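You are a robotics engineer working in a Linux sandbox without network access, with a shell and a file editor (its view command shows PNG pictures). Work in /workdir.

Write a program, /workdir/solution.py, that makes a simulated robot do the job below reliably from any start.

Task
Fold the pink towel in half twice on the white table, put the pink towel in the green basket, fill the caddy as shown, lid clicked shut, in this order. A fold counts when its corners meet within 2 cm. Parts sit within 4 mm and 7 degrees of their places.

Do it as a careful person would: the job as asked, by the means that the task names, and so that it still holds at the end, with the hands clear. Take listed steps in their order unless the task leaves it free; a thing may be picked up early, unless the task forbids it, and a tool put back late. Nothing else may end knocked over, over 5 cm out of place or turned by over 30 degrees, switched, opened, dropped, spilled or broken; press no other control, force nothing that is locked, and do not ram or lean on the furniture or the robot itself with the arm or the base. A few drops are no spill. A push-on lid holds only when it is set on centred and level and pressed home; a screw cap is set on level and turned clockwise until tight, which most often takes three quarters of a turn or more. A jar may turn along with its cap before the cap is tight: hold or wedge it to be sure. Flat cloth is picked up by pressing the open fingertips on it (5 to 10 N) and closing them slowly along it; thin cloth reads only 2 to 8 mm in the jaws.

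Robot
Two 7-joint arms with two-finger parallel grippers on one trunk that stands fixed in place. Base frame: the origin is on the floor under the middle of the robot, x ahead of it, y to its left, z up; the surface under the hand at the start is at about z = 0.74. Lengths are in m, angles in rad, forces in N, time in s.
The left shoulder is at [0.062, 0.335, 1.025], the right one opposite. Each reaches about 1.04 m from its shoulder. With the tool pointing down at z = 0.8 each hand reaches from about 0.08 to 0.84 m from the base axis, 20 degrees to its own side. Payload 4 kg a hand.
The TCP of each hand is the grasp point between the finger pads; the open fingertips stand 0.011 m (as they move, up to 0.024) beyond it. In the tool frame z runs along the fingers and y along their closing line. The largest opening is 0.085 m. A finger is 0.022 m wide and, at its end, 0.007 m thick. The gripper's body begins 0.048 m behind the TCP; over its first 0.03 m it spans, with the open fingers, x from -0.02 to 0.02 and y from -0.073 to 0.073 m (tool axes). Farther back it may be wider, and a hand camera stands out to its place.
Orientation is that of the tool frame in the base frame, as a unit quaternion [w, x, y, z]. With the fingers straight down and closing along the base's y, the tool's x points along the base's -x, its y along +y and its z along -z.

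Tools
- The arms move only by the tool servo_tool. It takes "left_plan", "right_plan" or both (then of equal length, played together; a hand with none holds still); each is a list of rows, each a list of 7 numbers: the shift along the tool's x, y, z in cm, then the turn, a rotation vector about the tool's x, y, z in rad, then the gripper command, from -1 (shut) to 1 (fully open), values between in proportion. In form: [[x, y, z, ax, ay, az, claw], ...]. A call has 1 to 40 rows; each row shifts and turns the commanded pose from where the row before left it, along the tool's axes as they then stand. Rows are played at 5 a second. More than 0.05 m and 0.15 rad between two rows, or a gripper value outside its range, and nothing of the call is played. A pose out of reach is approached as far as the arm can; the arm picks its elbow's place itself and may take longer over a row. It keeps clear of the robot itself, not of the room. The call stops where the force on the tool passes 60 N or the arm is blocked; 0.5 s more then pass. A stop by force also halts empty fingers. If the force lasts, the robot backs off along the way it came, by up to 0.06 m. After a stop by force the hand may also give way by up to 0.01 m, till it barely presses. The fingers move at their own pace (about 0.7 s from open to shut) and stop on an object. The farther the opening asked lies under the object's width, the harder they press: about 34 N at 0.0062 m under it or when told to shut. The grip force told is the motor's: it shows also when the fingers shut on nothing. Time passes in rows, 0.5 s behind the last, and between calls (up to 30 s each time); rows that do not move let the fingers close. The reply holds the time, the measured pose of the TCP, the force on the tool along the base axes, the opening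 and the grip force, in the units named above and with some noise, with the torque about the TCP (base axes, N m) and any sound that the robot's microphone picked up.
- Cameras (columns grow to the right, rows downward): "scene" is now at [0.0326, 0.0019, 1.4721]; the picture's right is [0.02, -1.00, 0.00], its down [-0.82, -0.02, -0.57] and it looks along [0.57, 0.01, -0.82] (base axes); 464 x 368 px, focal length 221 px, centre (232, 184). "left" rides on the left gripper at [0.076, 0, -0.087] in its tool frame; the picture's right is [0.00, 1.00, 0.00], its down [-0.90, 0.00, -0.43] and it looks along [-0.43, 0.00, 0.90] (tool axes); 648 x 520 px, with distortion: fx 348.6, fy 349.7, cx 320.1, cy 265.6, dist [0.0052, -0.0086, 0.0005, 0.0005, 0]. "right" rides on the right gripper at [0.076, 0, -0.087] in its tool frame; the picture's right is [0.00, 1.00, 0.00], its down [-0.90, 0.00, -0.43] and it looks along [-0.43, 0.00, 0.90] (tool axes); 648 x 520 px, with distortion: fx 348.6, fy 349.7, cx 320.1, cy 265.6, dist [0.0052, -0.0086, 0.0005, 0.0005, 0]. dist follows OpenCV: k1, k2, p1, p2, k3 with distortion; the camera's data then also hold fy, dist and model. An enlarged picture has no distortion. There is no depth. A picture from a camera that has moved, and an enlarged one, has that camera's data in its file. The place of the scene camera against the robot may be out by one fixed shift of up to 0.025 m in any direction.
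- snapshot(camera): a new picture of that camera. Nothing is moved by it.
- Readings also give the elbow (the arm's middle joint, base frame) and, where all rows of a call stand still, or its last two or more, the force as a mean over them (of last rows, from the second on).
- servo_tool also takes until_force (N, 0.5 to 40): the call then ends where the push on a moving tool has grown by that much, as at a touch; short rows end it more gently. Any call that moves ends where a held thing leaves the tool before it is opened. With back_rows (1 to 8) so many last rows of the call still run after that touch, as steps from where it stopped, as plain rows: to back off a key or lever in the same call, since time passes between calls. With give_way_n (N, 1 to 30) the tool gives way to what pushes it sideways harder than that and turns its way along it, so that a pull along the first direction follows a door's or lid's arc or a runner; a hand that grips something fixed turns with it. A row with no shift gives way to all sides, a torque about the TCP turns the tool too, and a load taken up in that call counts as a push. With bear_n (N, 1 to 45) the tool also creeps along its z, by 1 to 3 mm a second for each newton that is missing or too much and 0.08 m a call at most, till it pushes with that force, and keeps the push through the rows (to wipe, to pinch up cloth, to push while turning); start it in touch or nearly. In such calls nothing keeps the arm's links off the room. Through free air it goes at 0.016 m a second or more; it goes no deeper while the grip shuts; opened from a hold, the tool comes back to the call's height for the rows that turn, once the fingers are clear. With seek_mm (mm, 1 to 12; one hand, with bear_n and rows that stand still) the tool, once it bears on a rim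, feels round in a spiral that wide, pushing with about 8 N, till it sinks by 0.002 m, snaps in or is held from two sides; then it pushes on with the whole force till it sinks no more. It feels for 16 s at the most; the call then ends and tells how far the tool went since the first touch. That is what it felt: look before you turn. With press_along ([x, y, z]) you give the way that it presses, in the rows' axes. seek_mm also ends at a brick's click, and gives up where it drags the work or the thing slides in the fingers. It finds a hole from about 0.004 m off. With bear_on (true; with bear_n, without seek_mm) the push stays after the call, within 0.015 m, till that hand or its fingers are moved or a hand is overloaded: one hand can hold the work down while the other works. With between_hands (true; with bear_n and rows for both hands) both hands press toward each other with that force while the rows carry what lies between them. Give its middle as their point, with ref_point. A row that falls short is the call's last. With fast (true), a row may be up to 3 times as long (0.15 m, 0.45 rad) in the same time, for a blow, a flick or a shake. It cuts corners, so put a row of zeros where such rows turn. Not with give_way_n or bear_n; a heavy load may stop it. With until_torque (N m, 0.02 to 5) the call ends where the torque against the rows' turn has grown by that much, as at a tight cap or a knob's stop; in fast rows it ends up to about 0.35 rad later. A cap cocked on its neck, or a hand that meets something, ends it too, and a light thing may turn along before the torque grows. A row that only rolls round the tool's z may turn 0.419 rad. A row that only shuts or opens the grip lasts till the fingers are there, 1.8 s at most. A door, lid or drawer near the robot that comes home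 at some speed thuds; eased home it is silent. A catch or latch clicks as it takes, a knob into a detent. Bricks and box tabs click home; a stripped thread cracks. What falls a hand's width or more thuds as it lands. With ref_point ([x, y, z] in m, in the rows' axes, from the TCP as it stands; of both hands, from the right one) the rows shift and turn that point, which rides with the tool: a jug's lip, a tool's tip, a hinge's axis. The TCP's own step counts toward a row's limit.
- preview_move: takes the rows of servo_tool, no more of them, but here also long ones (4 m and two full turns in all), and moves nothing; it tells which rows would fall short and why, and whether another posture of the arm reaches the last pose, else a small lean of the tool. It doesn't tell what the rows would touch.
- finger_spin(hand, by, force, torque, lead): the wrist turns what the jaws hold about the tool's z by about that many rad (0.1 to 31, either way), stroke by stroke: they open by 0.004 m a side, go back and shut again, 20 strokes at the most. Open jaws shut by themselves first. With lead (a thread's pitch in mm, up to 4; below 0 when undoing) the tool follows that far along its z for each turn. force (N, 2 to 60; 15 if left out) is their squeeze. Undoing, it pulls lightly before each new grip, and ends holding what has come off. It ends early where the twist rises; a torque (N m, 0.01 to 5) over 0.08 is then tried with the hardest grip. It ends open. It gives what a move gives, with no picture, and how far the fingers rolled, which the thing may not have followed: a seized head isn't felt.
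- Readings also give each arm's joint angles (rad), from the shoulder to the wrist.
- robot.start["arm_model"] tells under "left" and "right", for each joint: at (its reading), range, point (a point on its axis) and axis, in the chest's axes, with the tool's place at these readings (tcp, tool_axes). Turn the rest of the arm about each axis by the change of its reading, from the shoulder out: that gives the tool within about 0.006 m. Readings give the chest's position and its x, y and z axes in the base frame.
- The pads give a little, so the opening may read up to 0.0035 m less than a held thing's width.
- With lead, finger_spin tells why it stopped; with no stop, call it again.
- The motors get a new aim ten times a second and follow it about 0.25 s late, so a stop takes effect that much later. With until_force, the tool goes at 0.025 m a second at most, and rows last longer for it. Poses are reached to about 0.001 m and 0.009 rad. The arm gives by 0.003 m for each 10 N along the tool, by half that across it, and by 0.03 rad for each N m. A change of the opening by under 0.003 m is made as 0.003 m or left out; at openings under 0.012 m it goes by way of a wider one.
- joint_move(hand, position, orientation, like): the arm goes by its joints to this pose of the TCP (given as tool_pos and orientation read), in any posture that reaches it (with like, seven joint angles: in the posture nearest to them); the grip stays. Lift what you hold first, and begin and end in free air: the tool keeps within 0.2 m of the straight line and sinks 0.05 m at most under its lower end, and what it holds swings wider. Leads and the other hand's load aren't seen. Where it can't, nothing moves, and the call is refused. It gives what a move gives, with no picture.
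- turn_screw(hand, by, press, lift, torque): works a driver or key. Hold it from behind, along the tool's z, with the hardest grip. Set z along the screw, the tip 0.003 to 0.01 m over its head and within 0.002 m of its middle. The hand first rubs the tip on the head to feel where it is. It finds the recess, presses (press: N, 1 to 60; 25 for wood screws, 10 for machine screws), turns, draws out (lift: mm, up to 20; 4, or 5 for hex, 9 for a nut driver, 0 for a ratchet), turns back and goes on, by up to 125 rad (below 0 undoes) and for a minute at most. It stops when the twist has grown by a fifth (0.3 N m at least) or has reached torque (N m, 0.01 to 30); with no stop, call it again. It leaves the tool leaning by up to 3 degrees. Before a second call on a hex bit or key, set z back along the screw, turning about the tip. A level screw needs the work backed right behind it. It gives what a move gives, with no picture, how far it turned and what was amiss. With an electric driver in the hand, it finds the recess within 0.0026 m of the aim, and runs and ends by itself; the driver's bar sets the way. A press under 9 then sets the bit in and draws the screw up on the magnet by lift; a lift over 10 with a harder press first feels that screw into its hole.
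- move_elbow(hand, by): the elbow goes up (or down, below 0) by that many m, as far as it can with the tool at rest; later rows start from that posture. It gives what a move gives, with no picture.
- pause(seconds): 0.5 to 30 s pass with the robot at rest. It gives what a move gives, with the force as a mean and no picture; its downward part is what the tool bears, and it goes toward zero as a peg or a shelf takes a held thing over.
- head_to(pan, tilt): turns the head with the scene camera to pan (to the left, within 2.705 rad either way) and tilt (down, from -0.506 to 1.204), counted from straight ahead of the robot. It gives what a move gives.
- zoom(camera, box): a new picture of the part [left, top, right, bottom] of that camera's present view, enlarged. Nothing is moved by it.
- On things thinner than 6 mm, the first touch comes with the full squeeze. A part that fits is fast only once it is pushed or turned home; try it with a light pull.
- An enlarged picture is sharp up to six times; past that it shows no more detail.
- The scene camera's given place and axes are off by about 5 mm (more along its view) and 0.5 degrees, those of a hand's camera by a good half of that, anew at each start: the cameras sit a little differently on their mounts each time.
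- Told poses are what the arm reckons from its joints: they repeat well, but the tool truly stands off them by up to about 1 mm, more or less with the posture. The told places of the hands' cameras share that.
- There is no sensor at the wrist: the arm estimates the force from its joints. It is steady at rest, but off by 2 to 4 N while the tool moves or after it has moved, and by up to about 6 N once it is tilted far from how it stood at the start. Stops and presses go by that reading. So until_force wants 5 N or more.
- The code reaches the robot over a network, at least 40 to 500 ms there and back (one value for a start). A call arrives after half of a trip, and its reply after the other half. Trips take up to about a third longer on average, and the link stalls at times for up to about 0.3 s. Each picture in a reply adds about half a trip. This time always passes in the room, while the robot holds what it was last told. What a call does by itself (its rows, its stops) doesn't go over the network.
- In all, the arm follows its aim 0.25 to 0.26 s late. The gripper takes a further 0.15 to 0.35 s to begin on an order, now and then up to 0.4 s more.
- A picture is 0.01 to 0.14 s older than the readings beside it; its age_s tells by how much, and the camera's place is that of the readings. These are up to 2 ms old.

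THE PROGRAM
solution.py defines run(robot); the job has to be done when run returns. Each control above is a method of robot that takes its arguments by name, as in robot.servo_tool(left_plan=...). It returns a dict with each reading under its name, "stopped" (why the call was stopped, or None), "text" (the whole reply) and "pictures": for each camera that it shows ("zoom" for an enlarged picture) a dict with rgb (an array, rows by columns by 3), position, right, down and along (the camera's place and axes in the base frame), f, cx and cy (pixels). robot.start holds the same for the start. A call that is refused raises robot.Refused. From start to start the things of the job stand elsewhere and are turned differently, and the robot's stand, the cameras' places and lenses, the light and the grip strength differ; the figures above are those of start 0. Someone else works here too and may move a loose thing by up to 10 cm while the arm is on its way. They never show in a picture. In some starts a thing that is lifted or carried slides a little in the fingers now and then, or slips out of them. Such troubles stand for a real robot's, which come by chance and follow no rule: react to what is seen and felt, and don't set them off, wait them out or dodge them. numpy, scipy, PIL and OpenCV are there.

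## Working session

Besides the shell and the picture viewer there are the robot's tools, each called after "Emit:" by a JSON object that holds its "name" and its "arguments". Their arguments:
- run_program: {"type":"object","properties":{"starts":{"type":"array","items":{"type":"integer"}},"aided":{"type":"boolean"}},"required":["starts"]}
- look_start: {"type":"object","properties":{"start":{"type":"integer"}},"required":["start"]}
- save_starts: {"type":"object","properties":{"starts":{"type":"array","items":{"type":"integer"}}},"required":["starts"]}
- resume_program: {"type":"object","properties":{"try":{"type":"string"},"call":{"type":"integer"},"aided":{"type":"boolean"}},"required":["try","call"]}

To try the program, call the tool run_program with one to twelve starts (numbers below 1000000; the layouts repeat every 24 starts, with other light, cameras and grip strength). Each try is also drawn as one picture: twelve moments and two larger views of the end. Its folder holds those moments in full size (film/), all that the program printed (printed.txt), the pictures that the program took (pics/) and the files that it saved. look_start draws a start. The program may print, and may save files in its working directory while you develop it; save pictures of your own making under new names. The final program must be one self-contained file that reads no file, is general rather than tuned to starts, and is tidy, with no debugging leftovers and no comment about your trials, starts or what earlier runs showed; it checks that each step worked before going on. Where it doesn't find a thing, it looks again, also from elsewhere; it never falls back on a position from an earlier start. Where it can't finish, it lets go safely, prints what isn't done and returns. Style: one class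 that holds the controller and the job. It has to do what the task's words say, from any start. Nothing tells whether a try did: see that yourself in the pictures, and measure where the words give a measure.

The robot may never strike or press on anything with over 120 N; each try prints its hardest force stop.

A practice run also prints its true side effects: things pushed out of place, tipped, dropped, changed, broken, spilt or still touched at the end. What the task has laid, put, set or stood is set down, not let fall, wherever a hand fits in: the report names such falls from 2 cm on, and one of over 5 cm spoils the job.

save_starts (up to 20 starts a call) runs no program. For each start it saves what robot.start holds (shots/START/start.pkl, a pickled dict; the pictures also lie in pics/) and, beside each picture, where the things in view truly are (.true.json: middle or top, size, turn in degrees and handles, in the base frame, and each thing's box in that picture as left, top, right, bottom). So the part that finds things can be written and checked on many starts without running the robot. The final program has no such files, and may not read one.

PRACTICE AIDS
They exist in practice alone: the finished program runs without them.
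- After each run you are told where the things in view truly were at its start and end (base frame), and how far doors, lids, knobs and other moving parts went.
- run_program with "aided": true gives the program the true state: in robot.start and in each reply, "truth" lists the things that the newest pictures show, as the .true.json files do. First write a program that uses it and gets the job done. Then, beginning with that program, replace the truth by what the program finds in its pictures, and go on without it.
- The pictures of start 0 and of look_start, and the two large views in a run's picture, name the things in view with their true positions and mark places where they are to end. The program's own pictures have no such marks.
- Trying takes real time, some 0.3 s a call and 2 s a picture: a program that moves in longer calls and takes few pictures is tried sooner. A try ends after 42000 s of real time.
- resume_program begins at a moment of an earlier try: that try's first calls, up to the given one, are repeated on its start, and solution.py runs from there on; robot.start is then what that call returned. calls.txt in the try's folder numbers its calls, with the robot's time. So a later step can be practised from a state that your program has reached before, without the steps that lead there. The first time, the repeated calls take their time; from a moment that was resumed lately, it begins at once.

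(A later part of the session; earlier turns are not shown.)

View /workdir/tmp/a.png

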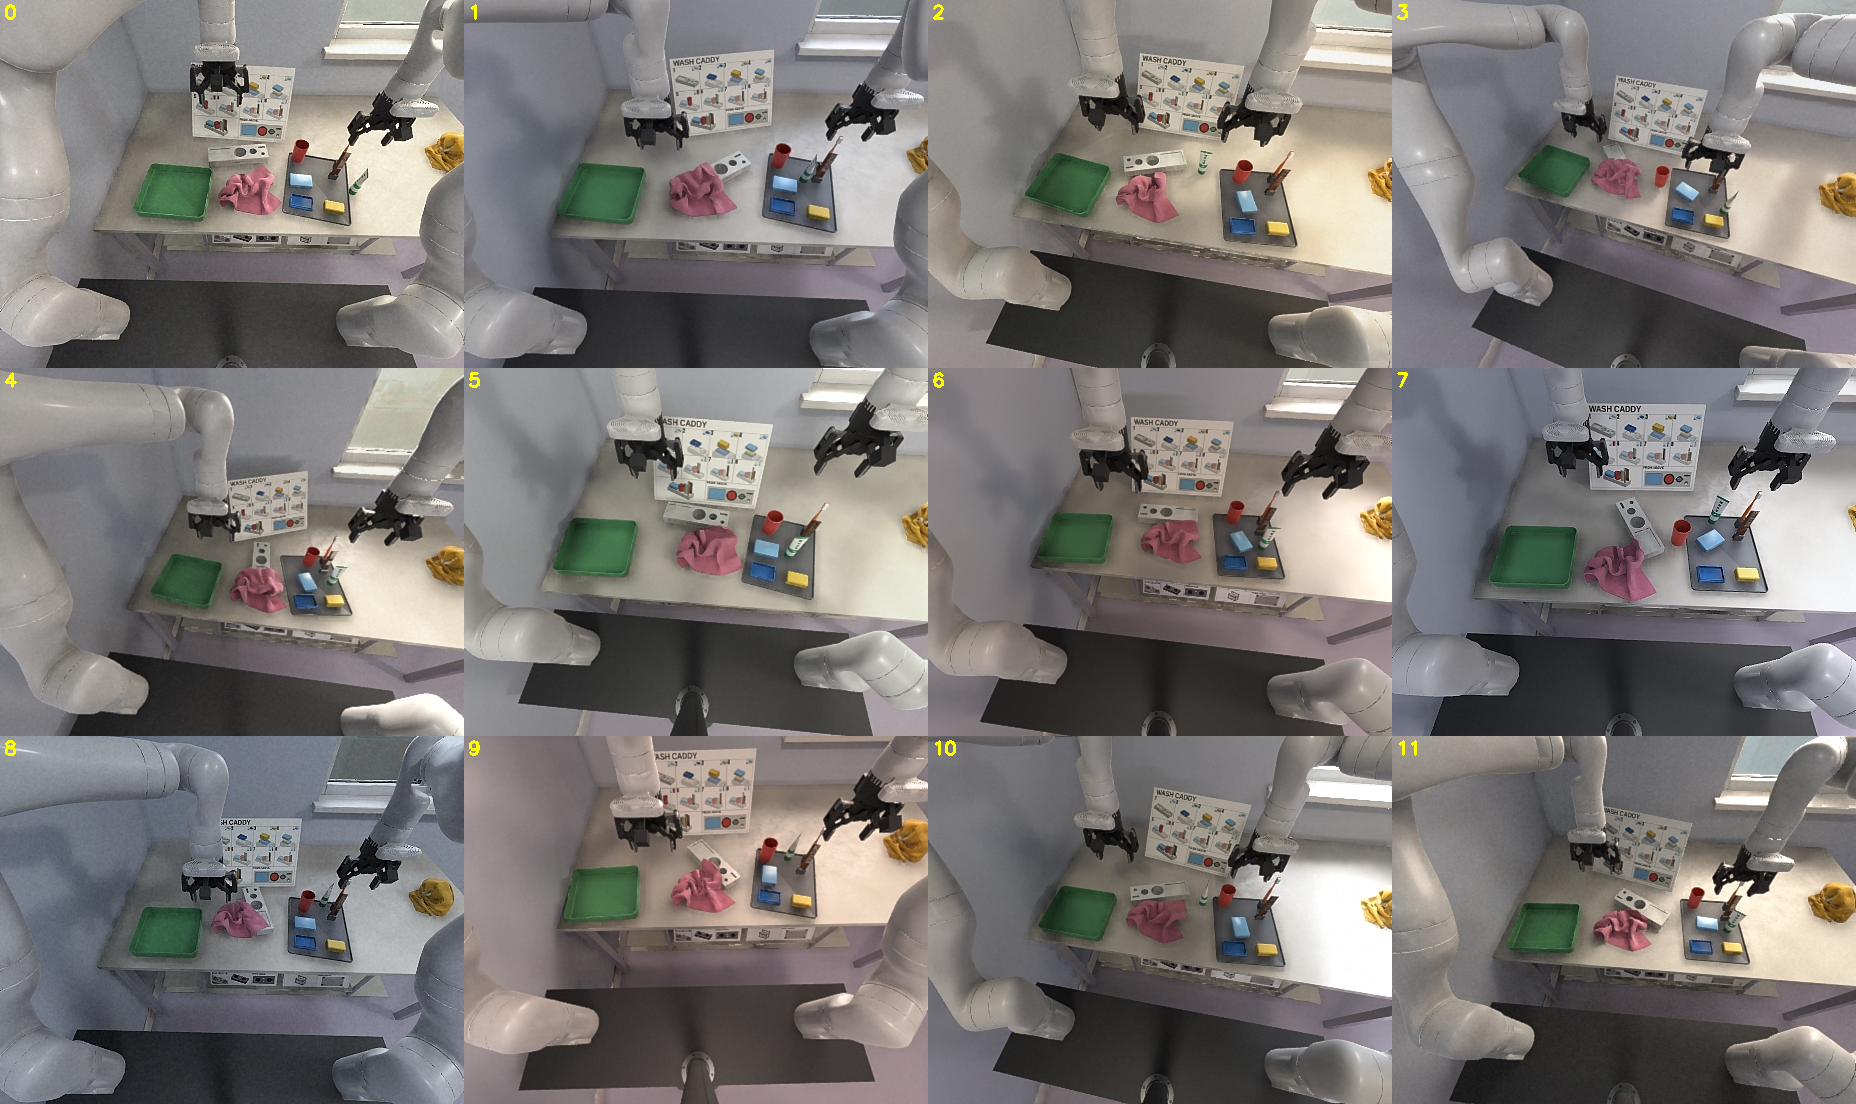

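View /workdir/tmp/b.png

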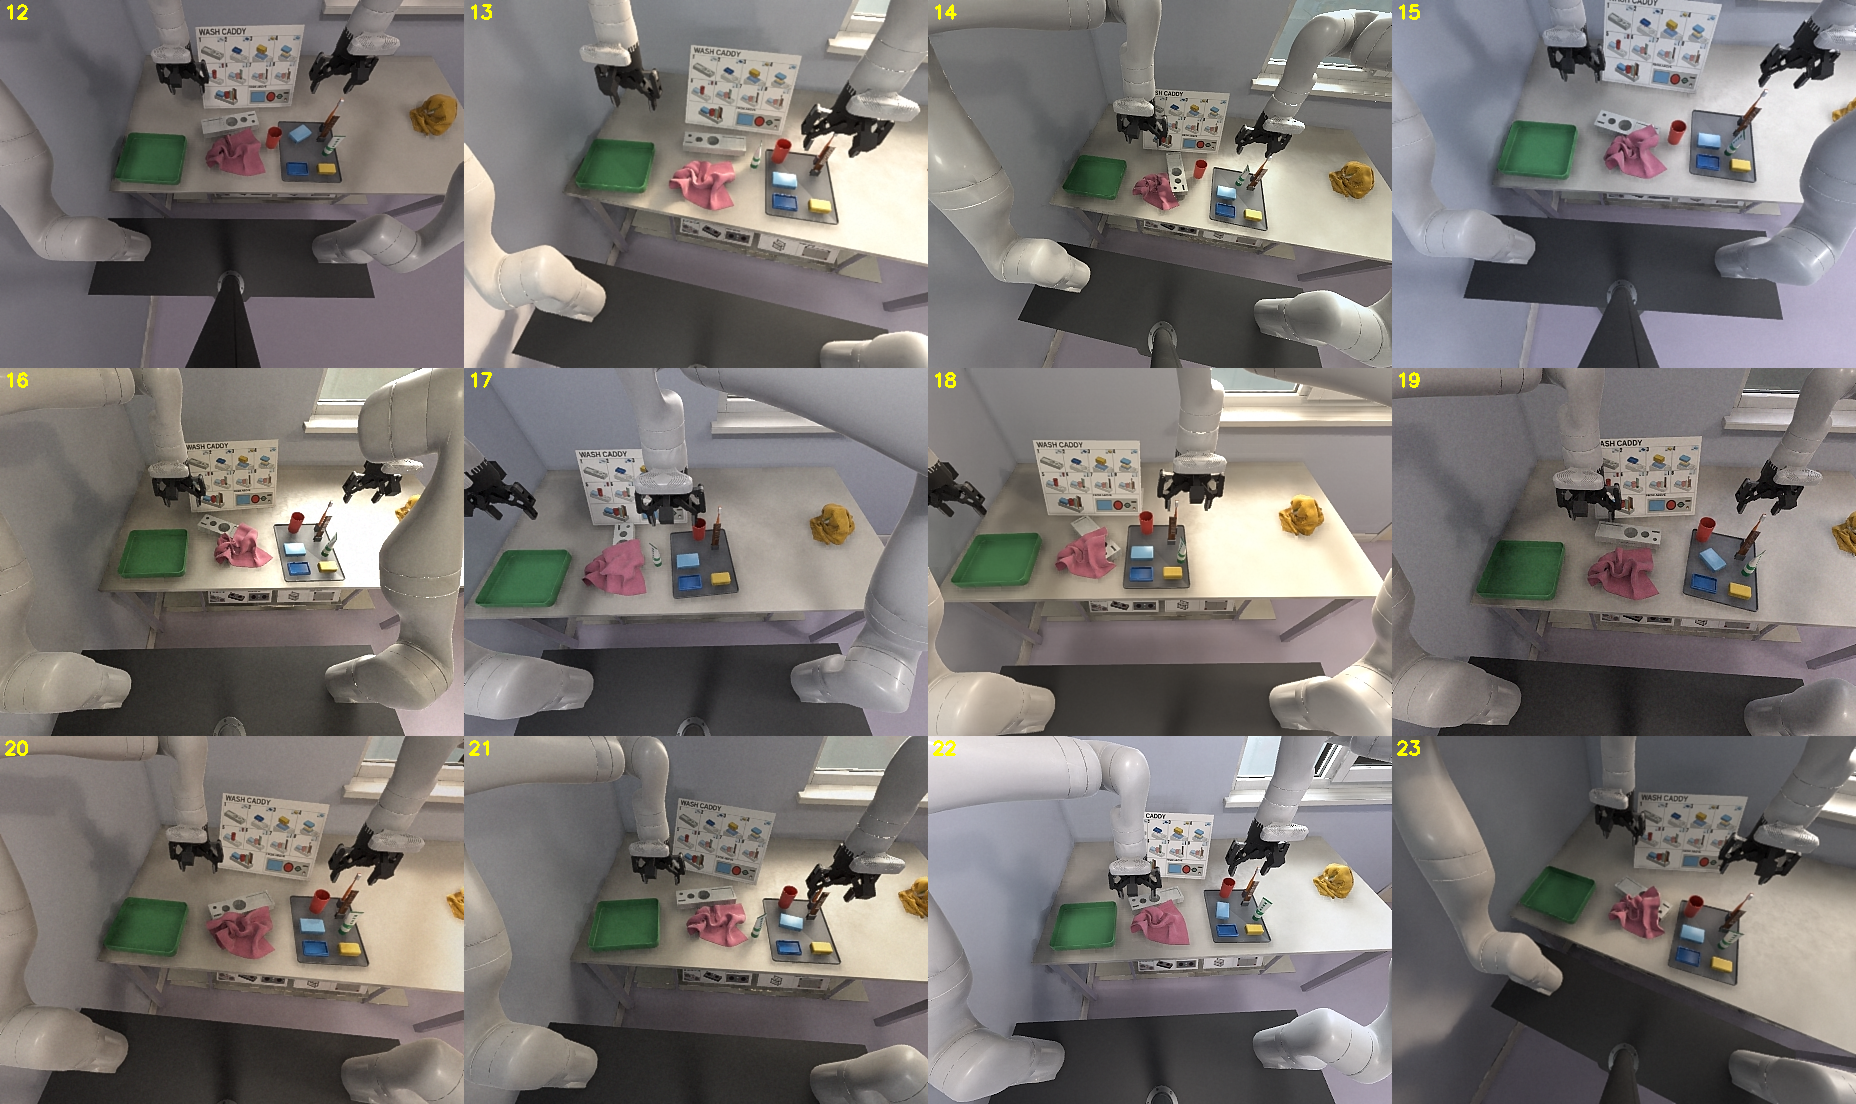

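```bash
cd /workdir; cat > tmp/truth.py <<'E'
import json
def truth(i):
    d={}
    for c in ['scene','left','right']:
        for t in json.load(open(f'/workdir/shots/{i}/pics/000_{c}.true.json'))['things']:
            if 'centre' in t or 'table' in t['name']: d[t['name']]=t
    return d
E
python3 - <<'E'
import sys,pickle; sys.path.insert(0,'tmp')
from truth import *
names=set()
for i in range(24):
    d=truth(i); names|=set(d)
    s=pickle.load(open(f'shots/{i}/start.pkl','rb'))
    f=lambda n:(' '.join('%.2f'%v for v in d[n].get('centre',d[n].get('top'))[:2])+(' %4d'%d[n]['yaw'] if 'yaw' in d[n] else '')) if n in d else '-'
    print(i,'| tab',f('white table'),d['white table']['top'][2],'| tow',f('pink towel'),'| cad',f('wash caddy'),'| tray',f('grey toiletries tray'),'| bask',f('green basket'),'| mug',f('red tooth mug'),'| tube',f('toothpaste tube'),'| lid',f('soap dish lid'),'| leaf',f('wash caddy leaflet'))
print(names)
for i in range(24):
    s=pickle.load(open(f'shots/{i}/start.pkl','rb'))
    print(i,s['left_tool_pos'],s['right_tool_pos'],s['left_joint angles'],s['right_joint angles'],s['head pan, tilt'],s['pictures']['scene']['f'],s['pictures']['left']['f'], s['chest position'])
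for i in range(24):
    t=truth(i)['pink towel']; print(i,t['own_corners'],t['top_z'],t['lies_open'])
E
cat > solution.py <<'E'
import numpy as np
def run(robot):
    print([m for m in dir(robot) if not m.startswith('_')])
    r=robot.zoom(camera='scene',box=[195,45,315,140])
    print(r['text']); print({k:(v if k!='rgb' else v.shape) for k,v in r['pictures']['zoom'].items()})
    r=robot.zoom(camera='scene',box=[200,45,260,95])
    r=robot.zoom(camera='scene',box=[250,45,315,95])
    r=robot.zoom(camera='scene',box=[200,85,260,140])
    r=robot.zoom(camera='scene',box=[250,85,315,140])
    r=robot.zoom(camera='scene',box=[290,125,390,235])
    r=robot.zoom(camera='scene',box=[195,140,295,225])
    r=robot.zoom(camera='right',box=[200,0,560,420])
    print(r['text']); print({k:(v if k!='rgb' else v.shape) for k,v in r['pictures']['zoom'].items()})
    r=robot.snapshot(camera='right'); print(r)
    r=robot.servo_tool(right_plan=[[0,0,0,0,0,0,1]]); print(r)
E
```

```text
0 | tab 0.73 -0.31  -90 0.74 | tow 0.49 -0.05 | cad 0.66 -0.01  -83 | tray 0.52 -0.32 -102 | bask 0.47 0.22  -94 | mug 0.66 -0.26  134 | tube 0.50 -0.45  -17 | lid 0.53 -0.26  -96 | leaf 0.87 -0.02  -95
1 | tab 0.73 -0.31  -90 0.74 | tow 0.49 0.02 | cad 0.58 -0.06  -56 | tray 0.53 -0.36 -103 | bask 0.48 0.34  -94 | mug 0.65 -0.30   26 | tube 0.57 -0.38  164 | lid 0.54 -0.30 -103 | leaf -
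2 | tab 0.68 -0.21  -90 0.74 | tow 0.43 0.13 | cad 0.57 0.12  108 | tray 0.45 -0.27  -86 | bask 0.42 0.42  -99 | mug 0.56 -0.22  -50 | tube 0.57 -0.07   82 | lid 0.45 -0.24 -166 | leaf -
3 | tab 0.78 -0.11  -90 0.74 | tow 0.56 0.23 | cad 0.63 0.24 -142 | tray 0.55 -0.13  -87 | bask 0.52 0.51  -96 | mug 0.59 0.03  170 | tube 0.52 -0.24  159 | lid 0.57 -0.08   63 | leaf 0.89 0.14  -92
4 | tab 0.73 -0.31  -90 0.74 | tow 0.47 -0.03 | cad 0.60 -0.05   -1 | tray 0.53 -0.27  -84 | bask 0.47 0.26  -97 | mug 0.64 -0.27  175 | tube 0.54 -0.35   89 | lid 0.52 -0.24 -164 | leaf -
5 | tab 0.63 -0.26  -90 0.74 | tow 0.42 -0.00 | cad 0.56 0.04  -97 | tray 0.43 -0.28 -101 | bask 0.39 0.38  -89 | mug 0.53 -0.25 -101 | tube 0.42 -0.31  -86 | lid 0.43 -0.23 -101 | leaf 0.73 0.01  -92
6 | tab 0.78 -0.26  -90 0.74 | tow 0.54 0.03 | cad 0.67 0.04   90 | tray 0.56 -0.27  -87 | bask 0.51 0.39  -86 | mug 0.68 -0.23 -132 | tube 0.55 -0.33  -87 | lid 0.56 -0.25   24 | leaf -
7 | tab 0.68 -0.31  -90 0.74 | tow 0.39 0.04 | cad 0.55 -0.03   25 | tray 0.47 -0.32  -90 | bask 0.42 0.31  -90 | mug 0.51 -0.17   90 | tube 0.60 -0.30 -127 | lid 0.50 -0.28  -58 | leaf 0.84 -0.04  -89
8 | tab 0.78 -0.31  -90 0.74 | tow 0.60 -0.01 | cad 0.65 -0.11   11 | tray 0.57 -0.36  -99 | bask 0.52 0.25  -90 | mug 0.67 -0.32  -99 | tube 0.69 -0.41  -43 | lid 0.58 -0.30  -99 | leaf -
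9 | tab 0.78 -0.31  -90 0.74 | tow 0.52 -0.01 | cad 0.64 -0.08 -145 | tray 0.56 -0.35 -103 | bask 0.51 0.33  -86 | mug 0.68 -0.30 -130 | tube 0.67 -0.39  -39 | lid 0.58 -0.29  168 | leaf -
10 | tab 0.73 -0.21  -90 0.74 | tow 0.49 0.11 | cad 0.61 0.12  109 | tray 0.50 -0.25  -85 | bask 0.46 0.42  -91 | mug 0.62 -0.16   39 | tube 0.60 -0.07  174 | lid 0.50 -0.22 -169 | leaf -
11 | tab 0.73 -0.26  -90 0.74 | tow 0.49 0.06 | cad 0.59 -0.02   58 | tray 0.52 -0.32  -90 | bask 0.46 0.36  -87 | mug 0.64 -0.25    8 | tube 0.52 -0.38 -124 | lid 0.53 -0.30  -96 | leaf 0.87 0.01 -106
12 | tab 0.68 -0.31  -90 0.74 | tow 0.44 0.00 | cad 0.59 0.01  -77 | tray 0.46 -0.33  -91 | bask 0.41 0.33  -93 | mug 0.49 -0.17  160 | tube 0.45 -0.40  -92 | lid 0.54 -0.30  -55 | leaf 0.80 -0.07  -88
13 | tab 0.78 -0.21  -90 0.74 | tow 0.52 0.11 | cad 0.70 0.09   96 | tray 0.59 -0.24  -87 | bask 0.52 0.43  -83 | mug 0.69 -0.17  -19 | tube 0.64 -0.08   -3 | lid 0.58 -0.19  -87 | leaf -
14 | tab 0.73 -0.21  -90 0.74 | tow 0.48 0.13 | cad 0.58 0.04 -166 | tray 0.51 -0.26  -93 | bask 0.49 0.42  -90 | mug 0.60 -0.07  -87 | tube 0.58 -0.27    5 | lid 0.51 -0.21  -93 | leaf -
15 | tab 0.68 -0.31  -90 0.74 | tow 0.43 -0.00 | cad 0.53 0.02   73 | tray 0.49 -0.35  -96 | bask 0.42 0.34  -92 | mug 0.50 -0.17  -13 | tube 0.45 -0.37  175 | lid 0.49 -0.30  -96 | leaf 0.87 -0.08  -97
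16 | tab 0.78 -0.31  -90 0.74 | tow 0.55 -0.04 | cad 0.65 0.01   64 | tray 0.54 -0.34  -89 | bask 0.53 0.29  -89 | mug 0.66 -0.30 -127 | tube 0.52 -0.41  164 | lid 0.54 -0.28  -89 | leaf 0.89 -0.02  -85
17 | tab 0.68 -0.01  -90 0.74 | tow 0.44 0.30 | cad 0.53 0.27    7 | tray 0.48 -0.04  -85 | bask 0.41 0.60  -91 | mug 0.60 -0.03  126 | tube 0.47 0.13 -131 | lid 0.47 0.01  -85 | leaf -
18 | tab 0.78 -0.01  -90 0.74 | tow 0.54 0.30 | cad 0.62 0.26 -139 | tray 0.55 0.02  -90 | bask 0.53 0.60  -88 | mug 0.68 0.06   46 | tube 0.52 -0.08   20 | lid 0.55 0.07  -90 | leaf -
19 | tab 0.73 -0.26  -90 0.74 | tow 0.47 0.06 | cad 0.63 0.03  -96 | tray 0.52 -0.31 -103 | bask 0.45 0.39  -89 | mug 0.65 -0.25  -41 | tube 0.49 -0.39  -52 | lid 0.53 -0.27   32 | leaf -
20 | tab 0.73 -0.31  -90 0.74 | tow 0.47 0.01 | cad 0.58 0.01  114 | tray 0.52 -0.31  -88 | bask 0.46 0.34  -91 | mug 0.61 -0.28  -92 | tube 0.51 -0.37  -88 | lid 0.52 -0.26  -88 | leaf -
21 | tab 0.78 -0.31  -90 0.74 | tow 0.56 -0.03 | cad 0.69 0.01  101 | tray 0.56 -0.35  -89 | bask 0.53 0.32  -82 | mug 0.68 -0.32  158 | tube 0.52 -0.18  123 | lid 0.58 -0.33   76 | leaf -
22 | tab 0.78 -0.31  -90 0.74 | tow 0.54 -0.00 | cad 0.66 -0.01  106 | tray 0.57 -0.36  -92 | bask 0.53 0.30  -88 | mug 0.69 -0.34   68 | tube 0.54 -0.45 -146 | lid 0.58 -0.31  165 | leaf -
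23 | tab 0.63 -0.16  -90 0.74 | tow 0.42 0.15 | cad 0.50 0.14 -109 | tray 0.42 -0.14  -85 | bask 0.39 0.48  -90 | mug 0.51 -0.06 -149 | tube 0.41 -0.20  -85 | lid 0.41 -0.09  -85 | leaf 0.81 0.07  -73
{'soap dish lid', 'green basket', 'blue soap dish', 'wooden comb', 'yellow soap', 'pink towel', 'toothpaste tube', 'wash caddy', 'white table', 'grey toiletries tray', 'red tooth mug', 'orange toothbrush', 'wash caddy leaflet'}
0 [0.5417, 0.0429, 1.0979] [0.4883, -0.3762, 1.0128] [0.394, 0.661, -0.368, 0.785, 0.227, 1.724, 2.487] [0.616, 0.463, 1.093, 1.604, -0.419, 1.333, -2.608] [0.021, 0.958] 220.8 348.6 [0.0001, 0.0001, 1.0247]
1 [0.447, 0.1067, 1.034] [0.5076, -0.3837, 1.0234] [0.229, 0.38, -0.429, 1.463, 0.159, 1.333, 2.473] [0.576, 0.515, 1.119, 1.517, -0.468, 1.401, -2.571] [0.028, 0.944] 236.9 348.6 [0.0, 0.0001, 1.0246]
2 [0.4224, 0.1829, 1.0771] [0.4405, -0.1345, 1.0682] [-0.195, 0.269, -0.763, 1.524, 0.187, 1.421, 2.566] [-0.005, 0.358, -0.689, 1.433, 0.225, 1.431, 2.456] [0.159, 0.991] 217.6 348.6 [0.0, -0.0001, 1.0247]
3 [0.514, 0.3132, 1.0011] [0.4527, -0.0805, 1.0287] [-0.634, 0.653, -1.175, 1.499, 0.606, 1.393, 2.567] [0.251, 0.436, -0.482, 1.41, 0.201, 1.344, 2.402] [0.304, 0.934] 202.6 348.6 [-0.0001, -0.0, 1.0249]
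4 [0.4441, 0.1202, 1.0636] [0.4475, -0.3078, 1.0988] [0.126, 0.36, -0.545, 1.415, 0.185, 1.417, 2.471] [-0.827, 0.513, -1.445, 1.463, 0.51, 1.604, 2.562] [0.124, 0.848] 192.4 348.6 [-0.0, 0.0001, 1.0249]
5 [0.4398, 0.1331, 1.0675] [0.4548, -0.2982, 1.0983] [-0.035, 0.374, -0.75, 1.433, 0.253, 1.435, 2.426] [-0.77, 0.508, -1.395, 1.44, 0.501, 1.599, 2.557] [0.086, 1.075] 218.3 348.6 [-0.0001, 0.0001, 1.0246]
6 [0.4336, 0.1528, 1.0945] [0.4581, -0.293, 1.0986] [-0.131, 0.34, -0.824, 1.403, 0.248, 1.504, 2.461] [-0.74, 0.503, -1.365, 1.428, 0.492, 1.599, 2.559] [0.119, 0.988] 216.6 348.6 [0.0, -0.0001, 1.0248]
7 [0.5266, 0.134, 1.0226] [0.4624, -0.286, 1.0567] [0.023, 0.578, -0.674, 1.267, 0.353, 1.414, 2.47] [-0.733, 0.609, -1.447, 1.529, 0.604, 1.534, 2.429] [0.044, 1.038] 239.7 348.6 [-0.0, -0.0001, 1.0247]
8 [0.4565, 0.06, 1.0221] [0.5076, -0.3678, 1.0368] [0.374, 0.456, -0.351, 1.377, 0.157, 1.337, 2.412] [0.522, 0.44, 0.934, 1.484, -0.354, 1.395, -2.714] [0.017, 0.909] 215.4 348.6 [0.0002, -0.0001, 1.0249]
9 [0.4488, 0.0993, 1.0416] [0.4656, -0.3809, 1.0532] [0.239, 0.389, -0.436, 1.426, 0.164, 1.363, 2.461] [0.735, 0.426, 1.279, 1.581, -0.41, 1.442, -2.567] [-0.024, 1.093] 220.7 348.6 [0.0001, 0.0001, 1.0247]
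10 [0.4953, 0.2244, 1.0375] [0.5141, -0.1774, 1.0088] [-0.353, 0.503, -0.949, 1.44, 0.408, 1.407, 2.538] [-0.161, 0.562, -0.819, 1.4, 0.408, 1.354, 2.475] [0.175, 0.983] 208.5 348.6 [-0.0, 0.0, 1.0247]
11 [0.5271, 0.1318, 1.0259] [0.4663, -0.2786, 1.02] [0.12, 0.543, -0.492, 1.257, 0.25, 1.401, 2.548] [-0.705, 0.682, -1.459, 1.602, 0.681, 1.475, 2.346] [0.082, 0.956] 204.2 348.6 [0.0001, 0.0002, 1.0248]
12 [0.5241, 0.1436, 0.9951] [0.4679, -0.2762, 1.052] [0.009, 0.576, -0.641, 1.354, 0.344, 1.321, 2.485] [-0.691, 0.613, -1.417, 1.52, 0.606, 1.522, 2.417] [0.007, 1.183] 187.4 348.6 [-0.0, 0.0001, 1.0248]
13 [0.4699, 0.2726, 1.0926] [0.4211, -0.1848, 1.093] [-0.524, 0.393, -0.995, 1.403, 0.326, 1.522, 2.688] [-0.253, 0.274, -0.841, 1.484, 0.204, 1.473, 2.553] [0.195, 0.967] 238.5 348.6 [-0.0002, -0.0001, 1.0249]
14 [0.4351, 0.1483, 1.0756] [0.5005, -0.2116, 1.029] [-0.14, 0.365, -0.857, 1.445, 0.276, 1.456, 2.426] [-0.319, 0.534, -0.958, 1.433, 0.436, 1.4, 2.496] [0.18, 0.97] 175.7 348.6 [-0.0001, -0.0, 1.025]
15 [0.5211, 0.1542, 0.9989] [0.489, -0.3808, 1.0411] [-0.049, 0.572, -0.705, 1.368, 0.37, 1.332, 2.477] [0.66, 0.482, 1.216, 1.538, -0.456, 1.436, -2.559] [0.058, 1.169] 213.5 348.6 [0.0, 0.0, 1.0249]
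16 [0.5259, 0.1374, 1.0249] [0.5414, -0.4276, 1.0237] [0.014, 0.572, -0.674, 1.269, 0.347, 1.415, 2.478] [0.442, 0.654, 1.199, 1.368, -0.604, 1.511, -2.429] [-0.019, 0.944] 207.1 348.6 [0.0001, -0.0, 1.0249]
17 [0.4339, 0.4536, 1.0577] [0.3742, 0.037, 1.0921] [0.147, 0.22, 0.593, 1.602, -0.126, 1.356, -2.681] [0.855, 0.414, -0.009, 1.185, 0.003, 1.545, 2.279] [-0.026, 0.981] 211.5 348.6 [-0.0001, 0.0001, 1.0248]
18 [0.5032, 0.544, 1.0213] [0.4548, -0.0634, 1.0847] [-0.003, 0.52, 0.754, 1.363, -0.353, 1.395, -2.393] [0.424, 0.414, -0.272, 1.225, 0.108, 1.517, 2.463] [-0.012, 0.937] 223.3 348.6 [-0.0, -0.0, 1.0248]
19 [0.4437, 0.1195, 1.0444] [0.5345, -0.3245, 1.0049] [0.126, 0.368, -0.541, 1.466, 0.188, 1.358, 2.466] [-0.592, 0.656, -1.087, 1.419, 0.579, 1.41, 2.642] [0.07, 0.934] 236.9 348.6 [0.0, 0.0002, 1.025]
20 [0.5249, 0.1409, 0.9967] [0.4715, -0.2703, 1.0425] [0.005, 0.585, -0.663, 1.342, 0.356, 1.333, 2.47] [-0.665, 0.63, -1.405, 1.529, 0.621, 1.506, 2.395] [0.093, 0.97] 223.8 348.6 [0.0, 0.0, 1.0247]
21 [0.5225, 0.15, 1.0023] [0.4501, -0.305, 1.0415] [0.075, 0.531, -0.494, 1.356, 0.251, 1.316, 2.567] [-0.822, 0.66, -1.545, 1.607, 0.661, 1.525, 2.391] [0.066, 0.922] 222.5 348.6 [0.0001, 0.0, 1.0249]
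22 [0.457, 0.0523, 1.0156] [0.4724, -0.27, 1.0799] [0.415, 0.466, -0.309, 1.375, 0.141, 1.321, 2.414] [-0.637, 0.543, -1.319, 1.429, 0.524, 1.564, 2.496] [-0.047, 0.939] 192.9 348.6 [0.0001, -0.0, 1.0248]
23 [0.4916, 0.2331, 1.037] [0.4453, -0.1149, 1.0691] [-0.311, 0.445, -0.813, 1.464, 0.326, 1.37, 2.623] [0.173, 0.356, -0.492, 1.391, 0.168, 1.435, 2.482] [0.387, 1.068] 195.8 348.6 [-0.0002, 0.0, 1.0248]
0 [[0.515, -0.036, 0.743], [0.418, 0.044, 0.744], [0.443, -0.177, 0.743], [0.621, -0.115, 0.744]] 0.801 0.42
1 [[0.517, 0.057, 0.743], [0.428, 0.078, 0.743], [0.444, -0.128, 0.743], [0.584, 0.009, 0.8]] 0.817 0.38
2 [[0.46, 0.133, 0.743], [0.369, 0.223, 0.746], [0.366, -0.005, 0.743], [0.529, 0.11, 0.754]] 0.799 0.36
3 [[0.596, 0.264, 0.755], [0.495, 0.32, 0.744], [0.494, 0.099, 0.743], [0.672, 0.168, 0.744]] 0.824 0.38
4 [[0.502, 0.001, 0.743], [0.399, 0.063, 0.746], [0.404, -0.158, 0.743], [0.571, -0.126, 0.746]] 0.802 0.42
5 [[0.45, 0.016, 0.743], [0.338, 0.068, 0.746], [0.362, -0.144, 0.743], [0.491, -0.063, 0.797]] 0.806 0.41
6 [[0.572, 0.041, 0.743], [0.478, 0.12, 0.744], [0.476, -0.103, 0.743], [0.619, -0.069, 0.789]] 0.799 0.4
7 [[0.419, 0.046, 0.743], [0.33, 0.132, 0.746], [0.309, -0.09, 0.743], [0.497, -0.002, 0.78]] 0.8 0.37
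8 [[0.637, -0.004, 0.743], [0.524, 0.063, 0.746], [0.547, -0.153, 0.773], [0.712, -0.018, 0.749]] 0.803 0.35
9 [[0.555, -0.006, 0.743], [0.455, 0.068, 0.746], [0.465, -0.153, 0.743], [0.629, -0.038, 0.806]] 0.806 0.37
10 [[0.523, 0.123, 0.743], [0.433, 0.209, 0.745], [0.421, -0.016, 0.743], [0.603, 0.004, 0.745]] 0.797 0.42
11 [[0.524, 0.069, 0.743], [0.433, 0.154, 0.745], [0.426, -0.07, 0.743], [0.528, -0.021, 0.8]] 0.801 0.38
12 [[0.473, 0.017, 0.743], [0.373, 0.091, 0.745], [0.355, -0.139, 0.743], [0.563, -0.077, 0.767]] 0.799 0.46
13 [[0.563, 0.118, 0.743], [0.461, 0.211, 0.747], [0.444, -0.026, 0.743], [0.638, 0.015, 0.744]] 0.796 0.43
14 [[0.51, 0.124, 0.743], [0.421, 0.219, 0.748], [0.41, -0.001, 0.743], [0.566, 0.125, 0.75]] 0.806 0.32
15 [[0.454, 0.006, 0.743], [0.353, 0.069, 0.746], [0.371, -0.142, 0.743], [0.541, -0.077, 0.783]] 0.801 0.38
16 [[0.576, -0.021, 0.743], [0.477, 0.029, 0.743], [0.507, -0.19, 0.743], [0.682, -0.069, 0.77]] 0.804 0.38
17 [[0.467, 0.307, 0.743], [0.375, 0.383, 0.743], [0.346, 0.163, 0.743], [0.566, 0.212, 0.771]] 0.802 0.44
18 [[0.577, 0.303, 0.743], [0.478, 0.378, 0.746], [0.502, 0.167, 0.743], [0.661, 0.222, 0.787]] 0.811 0.36
19 [[0.499, 0.067, 0.743], [0.405, 0.148, 0.744], [0.394, -0.081, 0.743], [0.578, -0.05, 0.752]] 0.799 0.44
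20 [[0.494, 0.112, 0.743], [0.397, 0.062, 0.743], [0.414, -0.121, 0.743], [0.58, -0.093, 0.779]] 0.796 0.4
21 [[0.592, -0.018, 0.743], [0.5, 0.065, 0.744], [0.497, -0.156, 0.743], [0.674, -0.138, 0.745]] 0.801 0.43
22 [[0.581, 0.002, 0.743], [0.486, 0.101, 0.748], [0.425, -0.138, 0.743], [0.638, -0.078, 0.785]] 0.8 0.44
23 [[0.458, 0.153, 0.743], [0.354, 0.229, 0.746], [0.383, 0.005, 0.745], [0.547, 0.114, 0.799]] 0.813 0.35
```

Emit:
{"name": "run_program", "arguments": {"starts": [1], "aided": true}}

```text
start 1: the program ran to its end; ended at 4 s after 10 calls; force stops 0; side effects: none; picture: runs/003_start1/film.png
truly, at the start (base frame, m): pink towel middle [0.495, 0.018, 0.767], its own corners [[0.517, 0.057, 0.743], [0.428, 0.078, 0.743], [0.444, -0.128, 0.743], [0.584, 0.009, 0.8]], 38% lying open; white table top [0.73, -0.31, 0.74], turned -90.0 degrees; green basket top [0.479, 0.34, 0.744], turned -94.0 degrees; wash caddy middle [0.582, -0.064, 0.758], turned -56.0 degrees; blue soap dish middle [0.448, -0.282, 0.754], turned -103.0 degrees; yellow soap middle [0.423, -0.392, 0.757], turned -103.0 degrees; red tooth mug middle [0.645, -0.296, 0.788], turned 26.0 degrees; toothpaste tube middle [0.569, -0.382, 0.806], turned 164.0 degrees; wooden comb middle [0.568, -0.426, 0.819], turned -103.0 degrees; orange toothbrush middle [0.617, -0.453, 0.833], turned -103.0 degrees; soap dish lid middle [0.536, -0.302, 0.755], turned -103.0 degrees; grey toiletries tray middle [0.529, -0.356, 0.762], turned -103.0 degrees; green basket middle [0.479, 0.34, 0.76], turned -94.0 degrees
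truly, at the end (base frame, m): pink towel middle [0.495, 0.018, 0.767], its own corners [[0.517, 0.057, 0.743], [0.428, 0.078, 0.743], [0.444, -0.128, 0.743], [0.584, 0.009, 0.8]], 38% lying open; white table top [0.73, -0.31, 0.74], turned -90.0 degrees; green basket top [0.479, 0.34, 0.744], turned -94.0 degrees; wash caddy middle [0.582, -0.064, 0.758], turned -56.0 degrees; blue soap dish middle [0.448, -0.282, 0.754], turned -103.0 degrees; yellow soap middle [0.423, -0.392, 0.757], turned -103.0 degrees; red tooth mug middle [0.645, -0.296, 0.788], turned 26.0 degrees; toothpaste tube middle [0.569, -0.382, 0.806], turned 164.0 degrees; wooden comb middle [0.568, -0.426, 0.819], turned -103.0 degrees; orange toothbrush middle [0.617, -0.453, 0.833], turned -103.0 degrees; soap dish lid middle [0.536, -0.302, 0.755], turned -103.0 degrees; grey toiletries tray middle [0.529, -0.356, 0.762], turned -103.0 degrees; green basket middle [0.479, 0.34, 0.76], turned -94.0 degrees
.001, -0.001, 1.0, 0.0], 'right_force': [-0.1, 0.0, 0.0], 'right_mean force': [0.0, -0.02, -0.02], 'right_wrist_torque': [-0.01, -0.01, 0.0], 'right_opening': 0.0853, 'right_gripper_force': 0.0, 'right_joint angles': [0.576, 0.515, 1.117, 1.515, -0.468, 1.401, -2.571], 'right_elbow': [0.2429, -0.2221, 1.3879], "right joints allow a turn about the tool's z of": [1.047, -6.283], 'chest position': [0.0, 0.0001, 1.0246], 'chest axes': [[1.0, 0.0, 0.0], [0.0, 1.0, 0.0], [0.0, 0.0, 1.0]], 'head pan, tilt': [0.028, 0.944], 'truth': [{'name': 'pink towel', 'centre': [0.495, 0.018, 0.767], 'corners': [[0.42, 0.088, 0.768], [0.444, -0.128, 0.743], [0.602, -0.026, 0.781], [0.527, 0.115, 0.771]], 'top_z': 0.817, 'own_corners': [[0.517, 0.057, 0.743], [0.428, 0.078, 0.743], [0.444, -0.128, 0.743], [0.584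, 0.009, 0.8]], 'lies_open': 0.38}, {'name': 'white table', 'top': [0.73, -0.31, 0.74], 'size': [1.58, 0.8], 'yaw': -90.0}, {'name': 'green basket', 'top': [0.479, 0.34, 0.744], 'size': [0.244, 0.214], 'yaw': -94.0}, {'name': 'wash caddy', 'centre': [0.582, -0.064, 0.758], 'size': [0.248, 0.078, 0.036], 'yaw': -56.0, 'tilt': 0, 'foot_top_z': [0.74, 0.776]}, {'name': 'blue soap dish', 'centre': [0.448, -0.282, 0.754], 'size': [0.085, 0.056, 0.02], 'yaw': -103.0, 'tilt': 0, 'foot_top_z': [0.744, 0.763]}, {'name': 'yellow soap', 'centre': [0.423, -0.392, 0.757], 'size': [0.068, 0.04, 0.027], 'yaw': -103.0, 'tilt': 0, 'foot_top_z': [0.744, 0.771]}, {'name': 'red tooth mug', 'centre': [0.645, -0.296, 0.788], 'size': [0.057, 0.057, 0.088], 'yaw': 26.0, 'tilt': 0, 'foot_top_z': [0.744, 0.832]}, {'name': 'toothpaste tube', 'centre': [0.569, -0.382, 0.806], 'size': [0.045, 0.03, 0.124], 'yaw': 164.0, 'tilt': 0, 'foot_top_z': [0.744, 0.868]}, {'name': 'wooden comb', 'centre': [0.568, -0.426, 0.819], 'size': [0.028, 0.006, 0.15], 'yaw': -103.0, 'tilt': 2, 'foot_top_z': [0.744, 0.894]}, {'name': 'orange toothbrush', 'centre': [0.617, -0.453, 0.833], 'size': [0.013, 0.018, 0.178], 'yaw': -103.0, 'tilt': 0, 'foot_top_z': [0.744, 0.922]}, {'name': 'soap dish lid', 'centre': [0.536, -0.302, 0.755], 'size': [0.085, 0.056, 0.023], 'yaw': -103.0, 'tilt': 0, 'foot_top_z': [0.744, 0.767]}, {'name': 'grey toiletries tray', 'centre': [0.529, -0.356, 0.762], 'size': [0.24, 0.3, 0.044], 'yaw': -103.0, 'tilt': 0, 'foot_top_z': [0.74, 0.784]}, {'name': 'green basket', 'centre': [0.479, 0.34, 0.76], 'size': [0.25, 0.22, 0.04], 'yaw': -94.0, 'tilt': 0, 'foot_top_z': [0.74, 0.78]}], 'pictures': {}}
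```

```bash
cd /workdir; ls -R runs/003_start1; cat runs/003_start1/calls.txt; cut -c1-2500 runs/003_start1/printed.txt | head -80
```

```text
runs/003_start1:
calls.txt
film
film.png
pics
printed.txt
solution.py

runs/003_start1/film:
00_0s.png
01_0s.png
02_0s.png
03_0s.png
04_0s.png
05_0s.png
06_4s.png
07_4s.png
08_4s.png
09_4s.png
10_4s.png
11_4s.png

runs/003_start1/pics:
000_left.json
000_left.png
000_right.json
000_right.png
000_scene.json
000_scene.png
001_zoom.json
001_zoom.png
002_zoom.json
002_zoom.png
003_zoom.json
003_zoom.png
004_zoom.json
004_zoom.png
005_zoom.json
005_zoom.png
006_zoom.json
006_zoom.png
007_zoom.json
007_zoom.png
008_zoom.json
008_zoom.png
009_right.json
009_right.png
1 0.1 s zoom
2 0.5 s zoom
3 0.9 s zoom
4 1.2 s zoom
5 1.6 s zoom
6 2.0 s zoom
7 2.3 s zoom
8 2.7 s zoom
9 3.0 s snapshot
10 4.1 s servo_tool
['Refused', 'start']
3.87 times; it has an f, cx and cy of its own
{'position': array([0.0337, 0.0025, 1.4735]), 'right': array([ 0.0275, -0.9996,  0.    ]), 'down': array([-0.8097, -0.0223, -0.5864]), 'along': array([ 0.5862,  0.0162, -0.81  ]), 'f': 916.2, 'cx': 143.1, 'cy': 537.8, 'age_s': 0.086, 'rgb': (368, 464, 3)}
1.24 times; it has an f, cx and cy of its own
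{'position': array([ 0.4301, -0.3834,  1.1097]), 'right': array([-6.0e-04,  1.0e+00, -1.2e-03]), 'down': array([0.9019, 0.001 , 0.4319]), 'along': array([ 4.319e-01, -9.000e-04, -9.019e-01]), 'f': 431.5, 'cx': 249.5, 'cy': 329.4, 'age_s': 0.102, 'rgb': (520, 648, 3)}
{'stopped': None, 'text': 'taken', 'taken': '', 'truth': [{'name': 'pink towel', 'centre': [0.495, 0.018, 0.767], 'corners': [[0.42, 0.088, 0.768], [0.444, -0.128, 0.743], [0.602, -0.026, 0.781], [0.527, 0.115, 0.771]], 'top_z': 0.817, 'own_corners': [[0.517, 0.057, 0.743], [0.428, 0.078, 0.743], [0.444, -0.128, 0.743], [0.584, 0.009, 0.8]], 'lies_open': 0.38}, {'name': 'white table', 'top': [0.73, -0.31, 0.74], 'size': [1.58, 0.8], 'yaw': -90.0}, {'name': 'green basket', 'top': [0.479, 0.34, 0.744], 'size': [0.244, 0.214], 'yaw': -94.0}, {'name': 'wash caddy', 'centre': [0.582, -0.064, 0.758], 'size': [0.248, 0.078, 0.036], 'yaw': -56.0, 'tilt': 0, 'foot_top_z': [0.74, 0.776]}, {'name': 'blue soap dish', 'centre': [0.448, -0.282, 0.754], 'size': [0.085, 0.056, 0.02], 'yaw': -103.0, 'tilt': 0, 'foot_top_z': [0.744, 0.763]}, {'name': 'yellow soap', 'centre': [0.423, -0.392, 0.757], 'size': [0.068, 0.04, 0.027], 'yaw': -103.0, 'tilt': 0, 'foot_top_z': [0.744, 0.771]}, {'name': 'red tooth mug', 'centre': [0.645, -0.296, 0.788], 'size': [0.057, 0.057, 0.088], 'yaw': 26.0, 'tilt': 0, 'foot_top_z': [0.744, 0.832]}, {'name': 'toothpaste tube', 'centre': [0.569, -0.382, 0.806], 'size': [0.045, 0.03, 0.124], 'yaw': 164.0, 'tilt': 0, 'foot_top_z': [0.744, 0.868]}, {'name': 'wooden comb', 'centre': [0.568, -0.426, 0.819], 'size': [0.028, 0.006, 0.15], 'yaw': -103.0, 'tilt': 2, 'foot_top_z': [0.744, 0.894]}, {'name': 'orange toothbrush', 'centre': [0.617, -0.453, 0.833], 'size': [0.013, 0.018, 0.178], 'yaw': -103.0, 'tilt':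 0, 'foot_top_z': [0.744, 0.922]}, {'name': 'soap dish lid', 'centre': [0.536, -0.302, 0.755], 'size': [0.085, 0.056, 0.023], 'yaw': -103.0, 'tilt': 0, 'foot_top_z': [0.744, 0.767]}, {'name': 'grey toiletries tray', 'centre': [0.529, -0.356, 0.762], 'size': [0.24, 0.3, 0.044], 'yaw': -103.0, 'tilt': 0, 'foot_top_z': [0.74, 0.784]}, {'name': 'green basket', 'centre': [0.479, 0.34, 0.76], 'size': [0.25, 0.22, 0.04], 'yaw': -94.0, 'tilt': 0, 'foot_top_z': [0.74, 0.78]}], 'pictures': {'right': {'position': array([ 0.4301, -0.3834,  1.1097]), 'right': array([-6.0e-04,  1.0e+00, -1.2e-03]), 'down': array([0.9019, 0.001 , 0.4319]), 'along': array([ 4.319e-01, -9.000e-04, -9.019e-01]), 'f': 348.6, 'cx': 320.1, 'cy': 265.6, 'fy': 349.7, 'dist': array([ 0.0052, -0.0086,  0.0005,  0.0005,  0.    ]), 'model': 'radial', 'age_s': 0.106, 'rgb': array([[[255, 255, 236],
        [255, 252, 236],
        [252, 251, 233],
        ...,
        [202, 192, 176],
        [208, 195, 180],
        [205, 193, 179]],

       [[255, 254, 233],
        [255, 249, 233],
        [255, 251, 234],
        ...,
        [204, 192, 178],
        [204, 193, 178],
        [204, 191, 176]],

       [[255, 254, 234],
        [255, 250, 234],
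        [255, 252, 234],
        ...,
        [208, 195, 184],
        [205, 194, 178],
        [203, 190, 175]],

       ...,

       [[ 48,  48,  48],
        [ 51,  49,  50],
        [ 49,  50,  52],
        ...,
        [ 41,  40,  42],
        [ 36,  37,  38],
        [ 37,  36,  36]],

       [[ 56,  55,  54],
        [ 53,  52,  52],
        [ 52,  53,  55],
        ...,
        [ 41,  42,  43],
        [ 39,  40,  40],
        [ 42,  41,  40]],

       [[ 56,  55,  55],
        [ 52,  51,  53],
        [ 56,  55,  57],
        ...,
        [ 40,  42,  42],
        [ 42,  45,  42],
        [ 46,  47,  45]]], shape=(520, 648, 3), dtype=uint8)}}}
{'stopped': None, 'text': "time: 4.1\nleft_tool_pos: [0.447, 0.1066, 1.034]\nleft_orientation: [0.0, 0.0, 1.0, 0.0]\nleft_force: [-0.3, 1.3, 0.2]\nleft_mean force: [-0.28, 1.3, 0.17]\nleft_wrist_torque: [-0.19, -0.04, -0.03]\nleft_opening: 0.0853\nleft_gripper_force: 0.0\nleft_joint angles: [0.229, 0.38, -0.429, 1.463, 0.159, 1.333, 2.473]\nleft_elbow: [0.2109, 0.301, 1.4161]\nright_tool_pos: [0.5075, -0.3839, 1.0235]\nright_orientation: [0.001, -0.001, 1.0, 0.0]\nright_force: [-0.1, 0.0, 0.0]\nright_mean force: [0.0, -0.02, -0.02]\nright_wrist_torque: [-0.01, -0.01, 0.0]\nright_opening: 0.0853\nright_gripper_force: 0.0\nright_joint angles: [0.576, 0.515, 1.117, 1.515, -0.468, 1.401, -2.571]\nright_elbow: [0.2429, -0.2221, 1.3879]\nright joints allow a turn about the tool's z of: [1.047, -6.283]\nchest position: [0.0, 0.0001, 1.0246]\nchest axes: [[1.0, 0.0, 0.0], [0.0, 1.0, 0.0], [0.0, 0.0, 1.0]]\nhead pan, tilt: [0.028, 0.944]", 'time': 4.1, 'left_tool_pos': [0.447, 0.1066, 1.034], 'left_orientation': [0.0, 0.0, 1.0, 0.0], 'left_force': [-0.3, 1.3, 0.2], 'left_mean force': [-0.28, 1.3, 0.17], 'left_wrist_torque': [-0.19,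 -0.04, -0.03], 'left_opening': 0.0853, 'left_gripper_force': 0.0, 'left_joint angles': [0.229, 0.38, -0.429, 1.463, 0.159, 1.333, 2.473], 'left_elbow': [0.2109, 0.301, 1.4161], 'right_tool_pos': [0.5075, -0.3839, 1.0235], 'right_orientation': [0.001, -0.001, 1.0, 0.0], 'right_force': [-0.1, 0.0, 0.0], 'right_mean force': [0.0, -0.02, -0.02], 'right_wrist_torque': [-0.01, -0.01, 0.0], 'right_opening': 0.0853, 'right_gripper_force': 0.0, 'right_joint angles': [0.576, 0.515, 1.117, 1.515, -0.468, 1.401, -2.571], 'right_elbow': [0.2429, -0.2221, 1.3879], "right joints allow a turn about the tool's z of": [1.047, -6.283], 'chest position': [0.0, 0.0001, 1.0246], 'chest axes': [[1.0, 0.0, 0.0], [0.0, 1.0, 0.0], [0.0, 0.0, 1.0]], 'head pan, tilt': [0.028, 0.944], 'truth': [{'name': 'pink towel', 'centre': [0.495, 0.018, 0.767], 'corners': [[0.42, 0.088, 0.768], [0.444, -0.128, 0.743], [0.602, -0.026, 0.781], [0.527, 0.115, 0.771]], 'top_z': 0.817, 'own_corners': [[0.517, 0.057, 0.743], [0.428, 0.078, 0.743], [0.444, -0.128, 0.743], [0.584, 0.009, 0.8]], 'lies_open': 0.38}, {'name': 'white table', 'top': [0.73, -0.31, 0.74], 'size': [1.58, 0.8], 'yaw': -90.0}, {'name': 'green basket', 'top': [0.479, 0.34, 0.744], 'size': [0.244, 0.214], 'yaw': -94.0}, {'name': 'wash caddy', 'centre': [0.582, -0.064, 0.758], 'size': [0.248, 0.078, 0.036], 'yaw': 
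```

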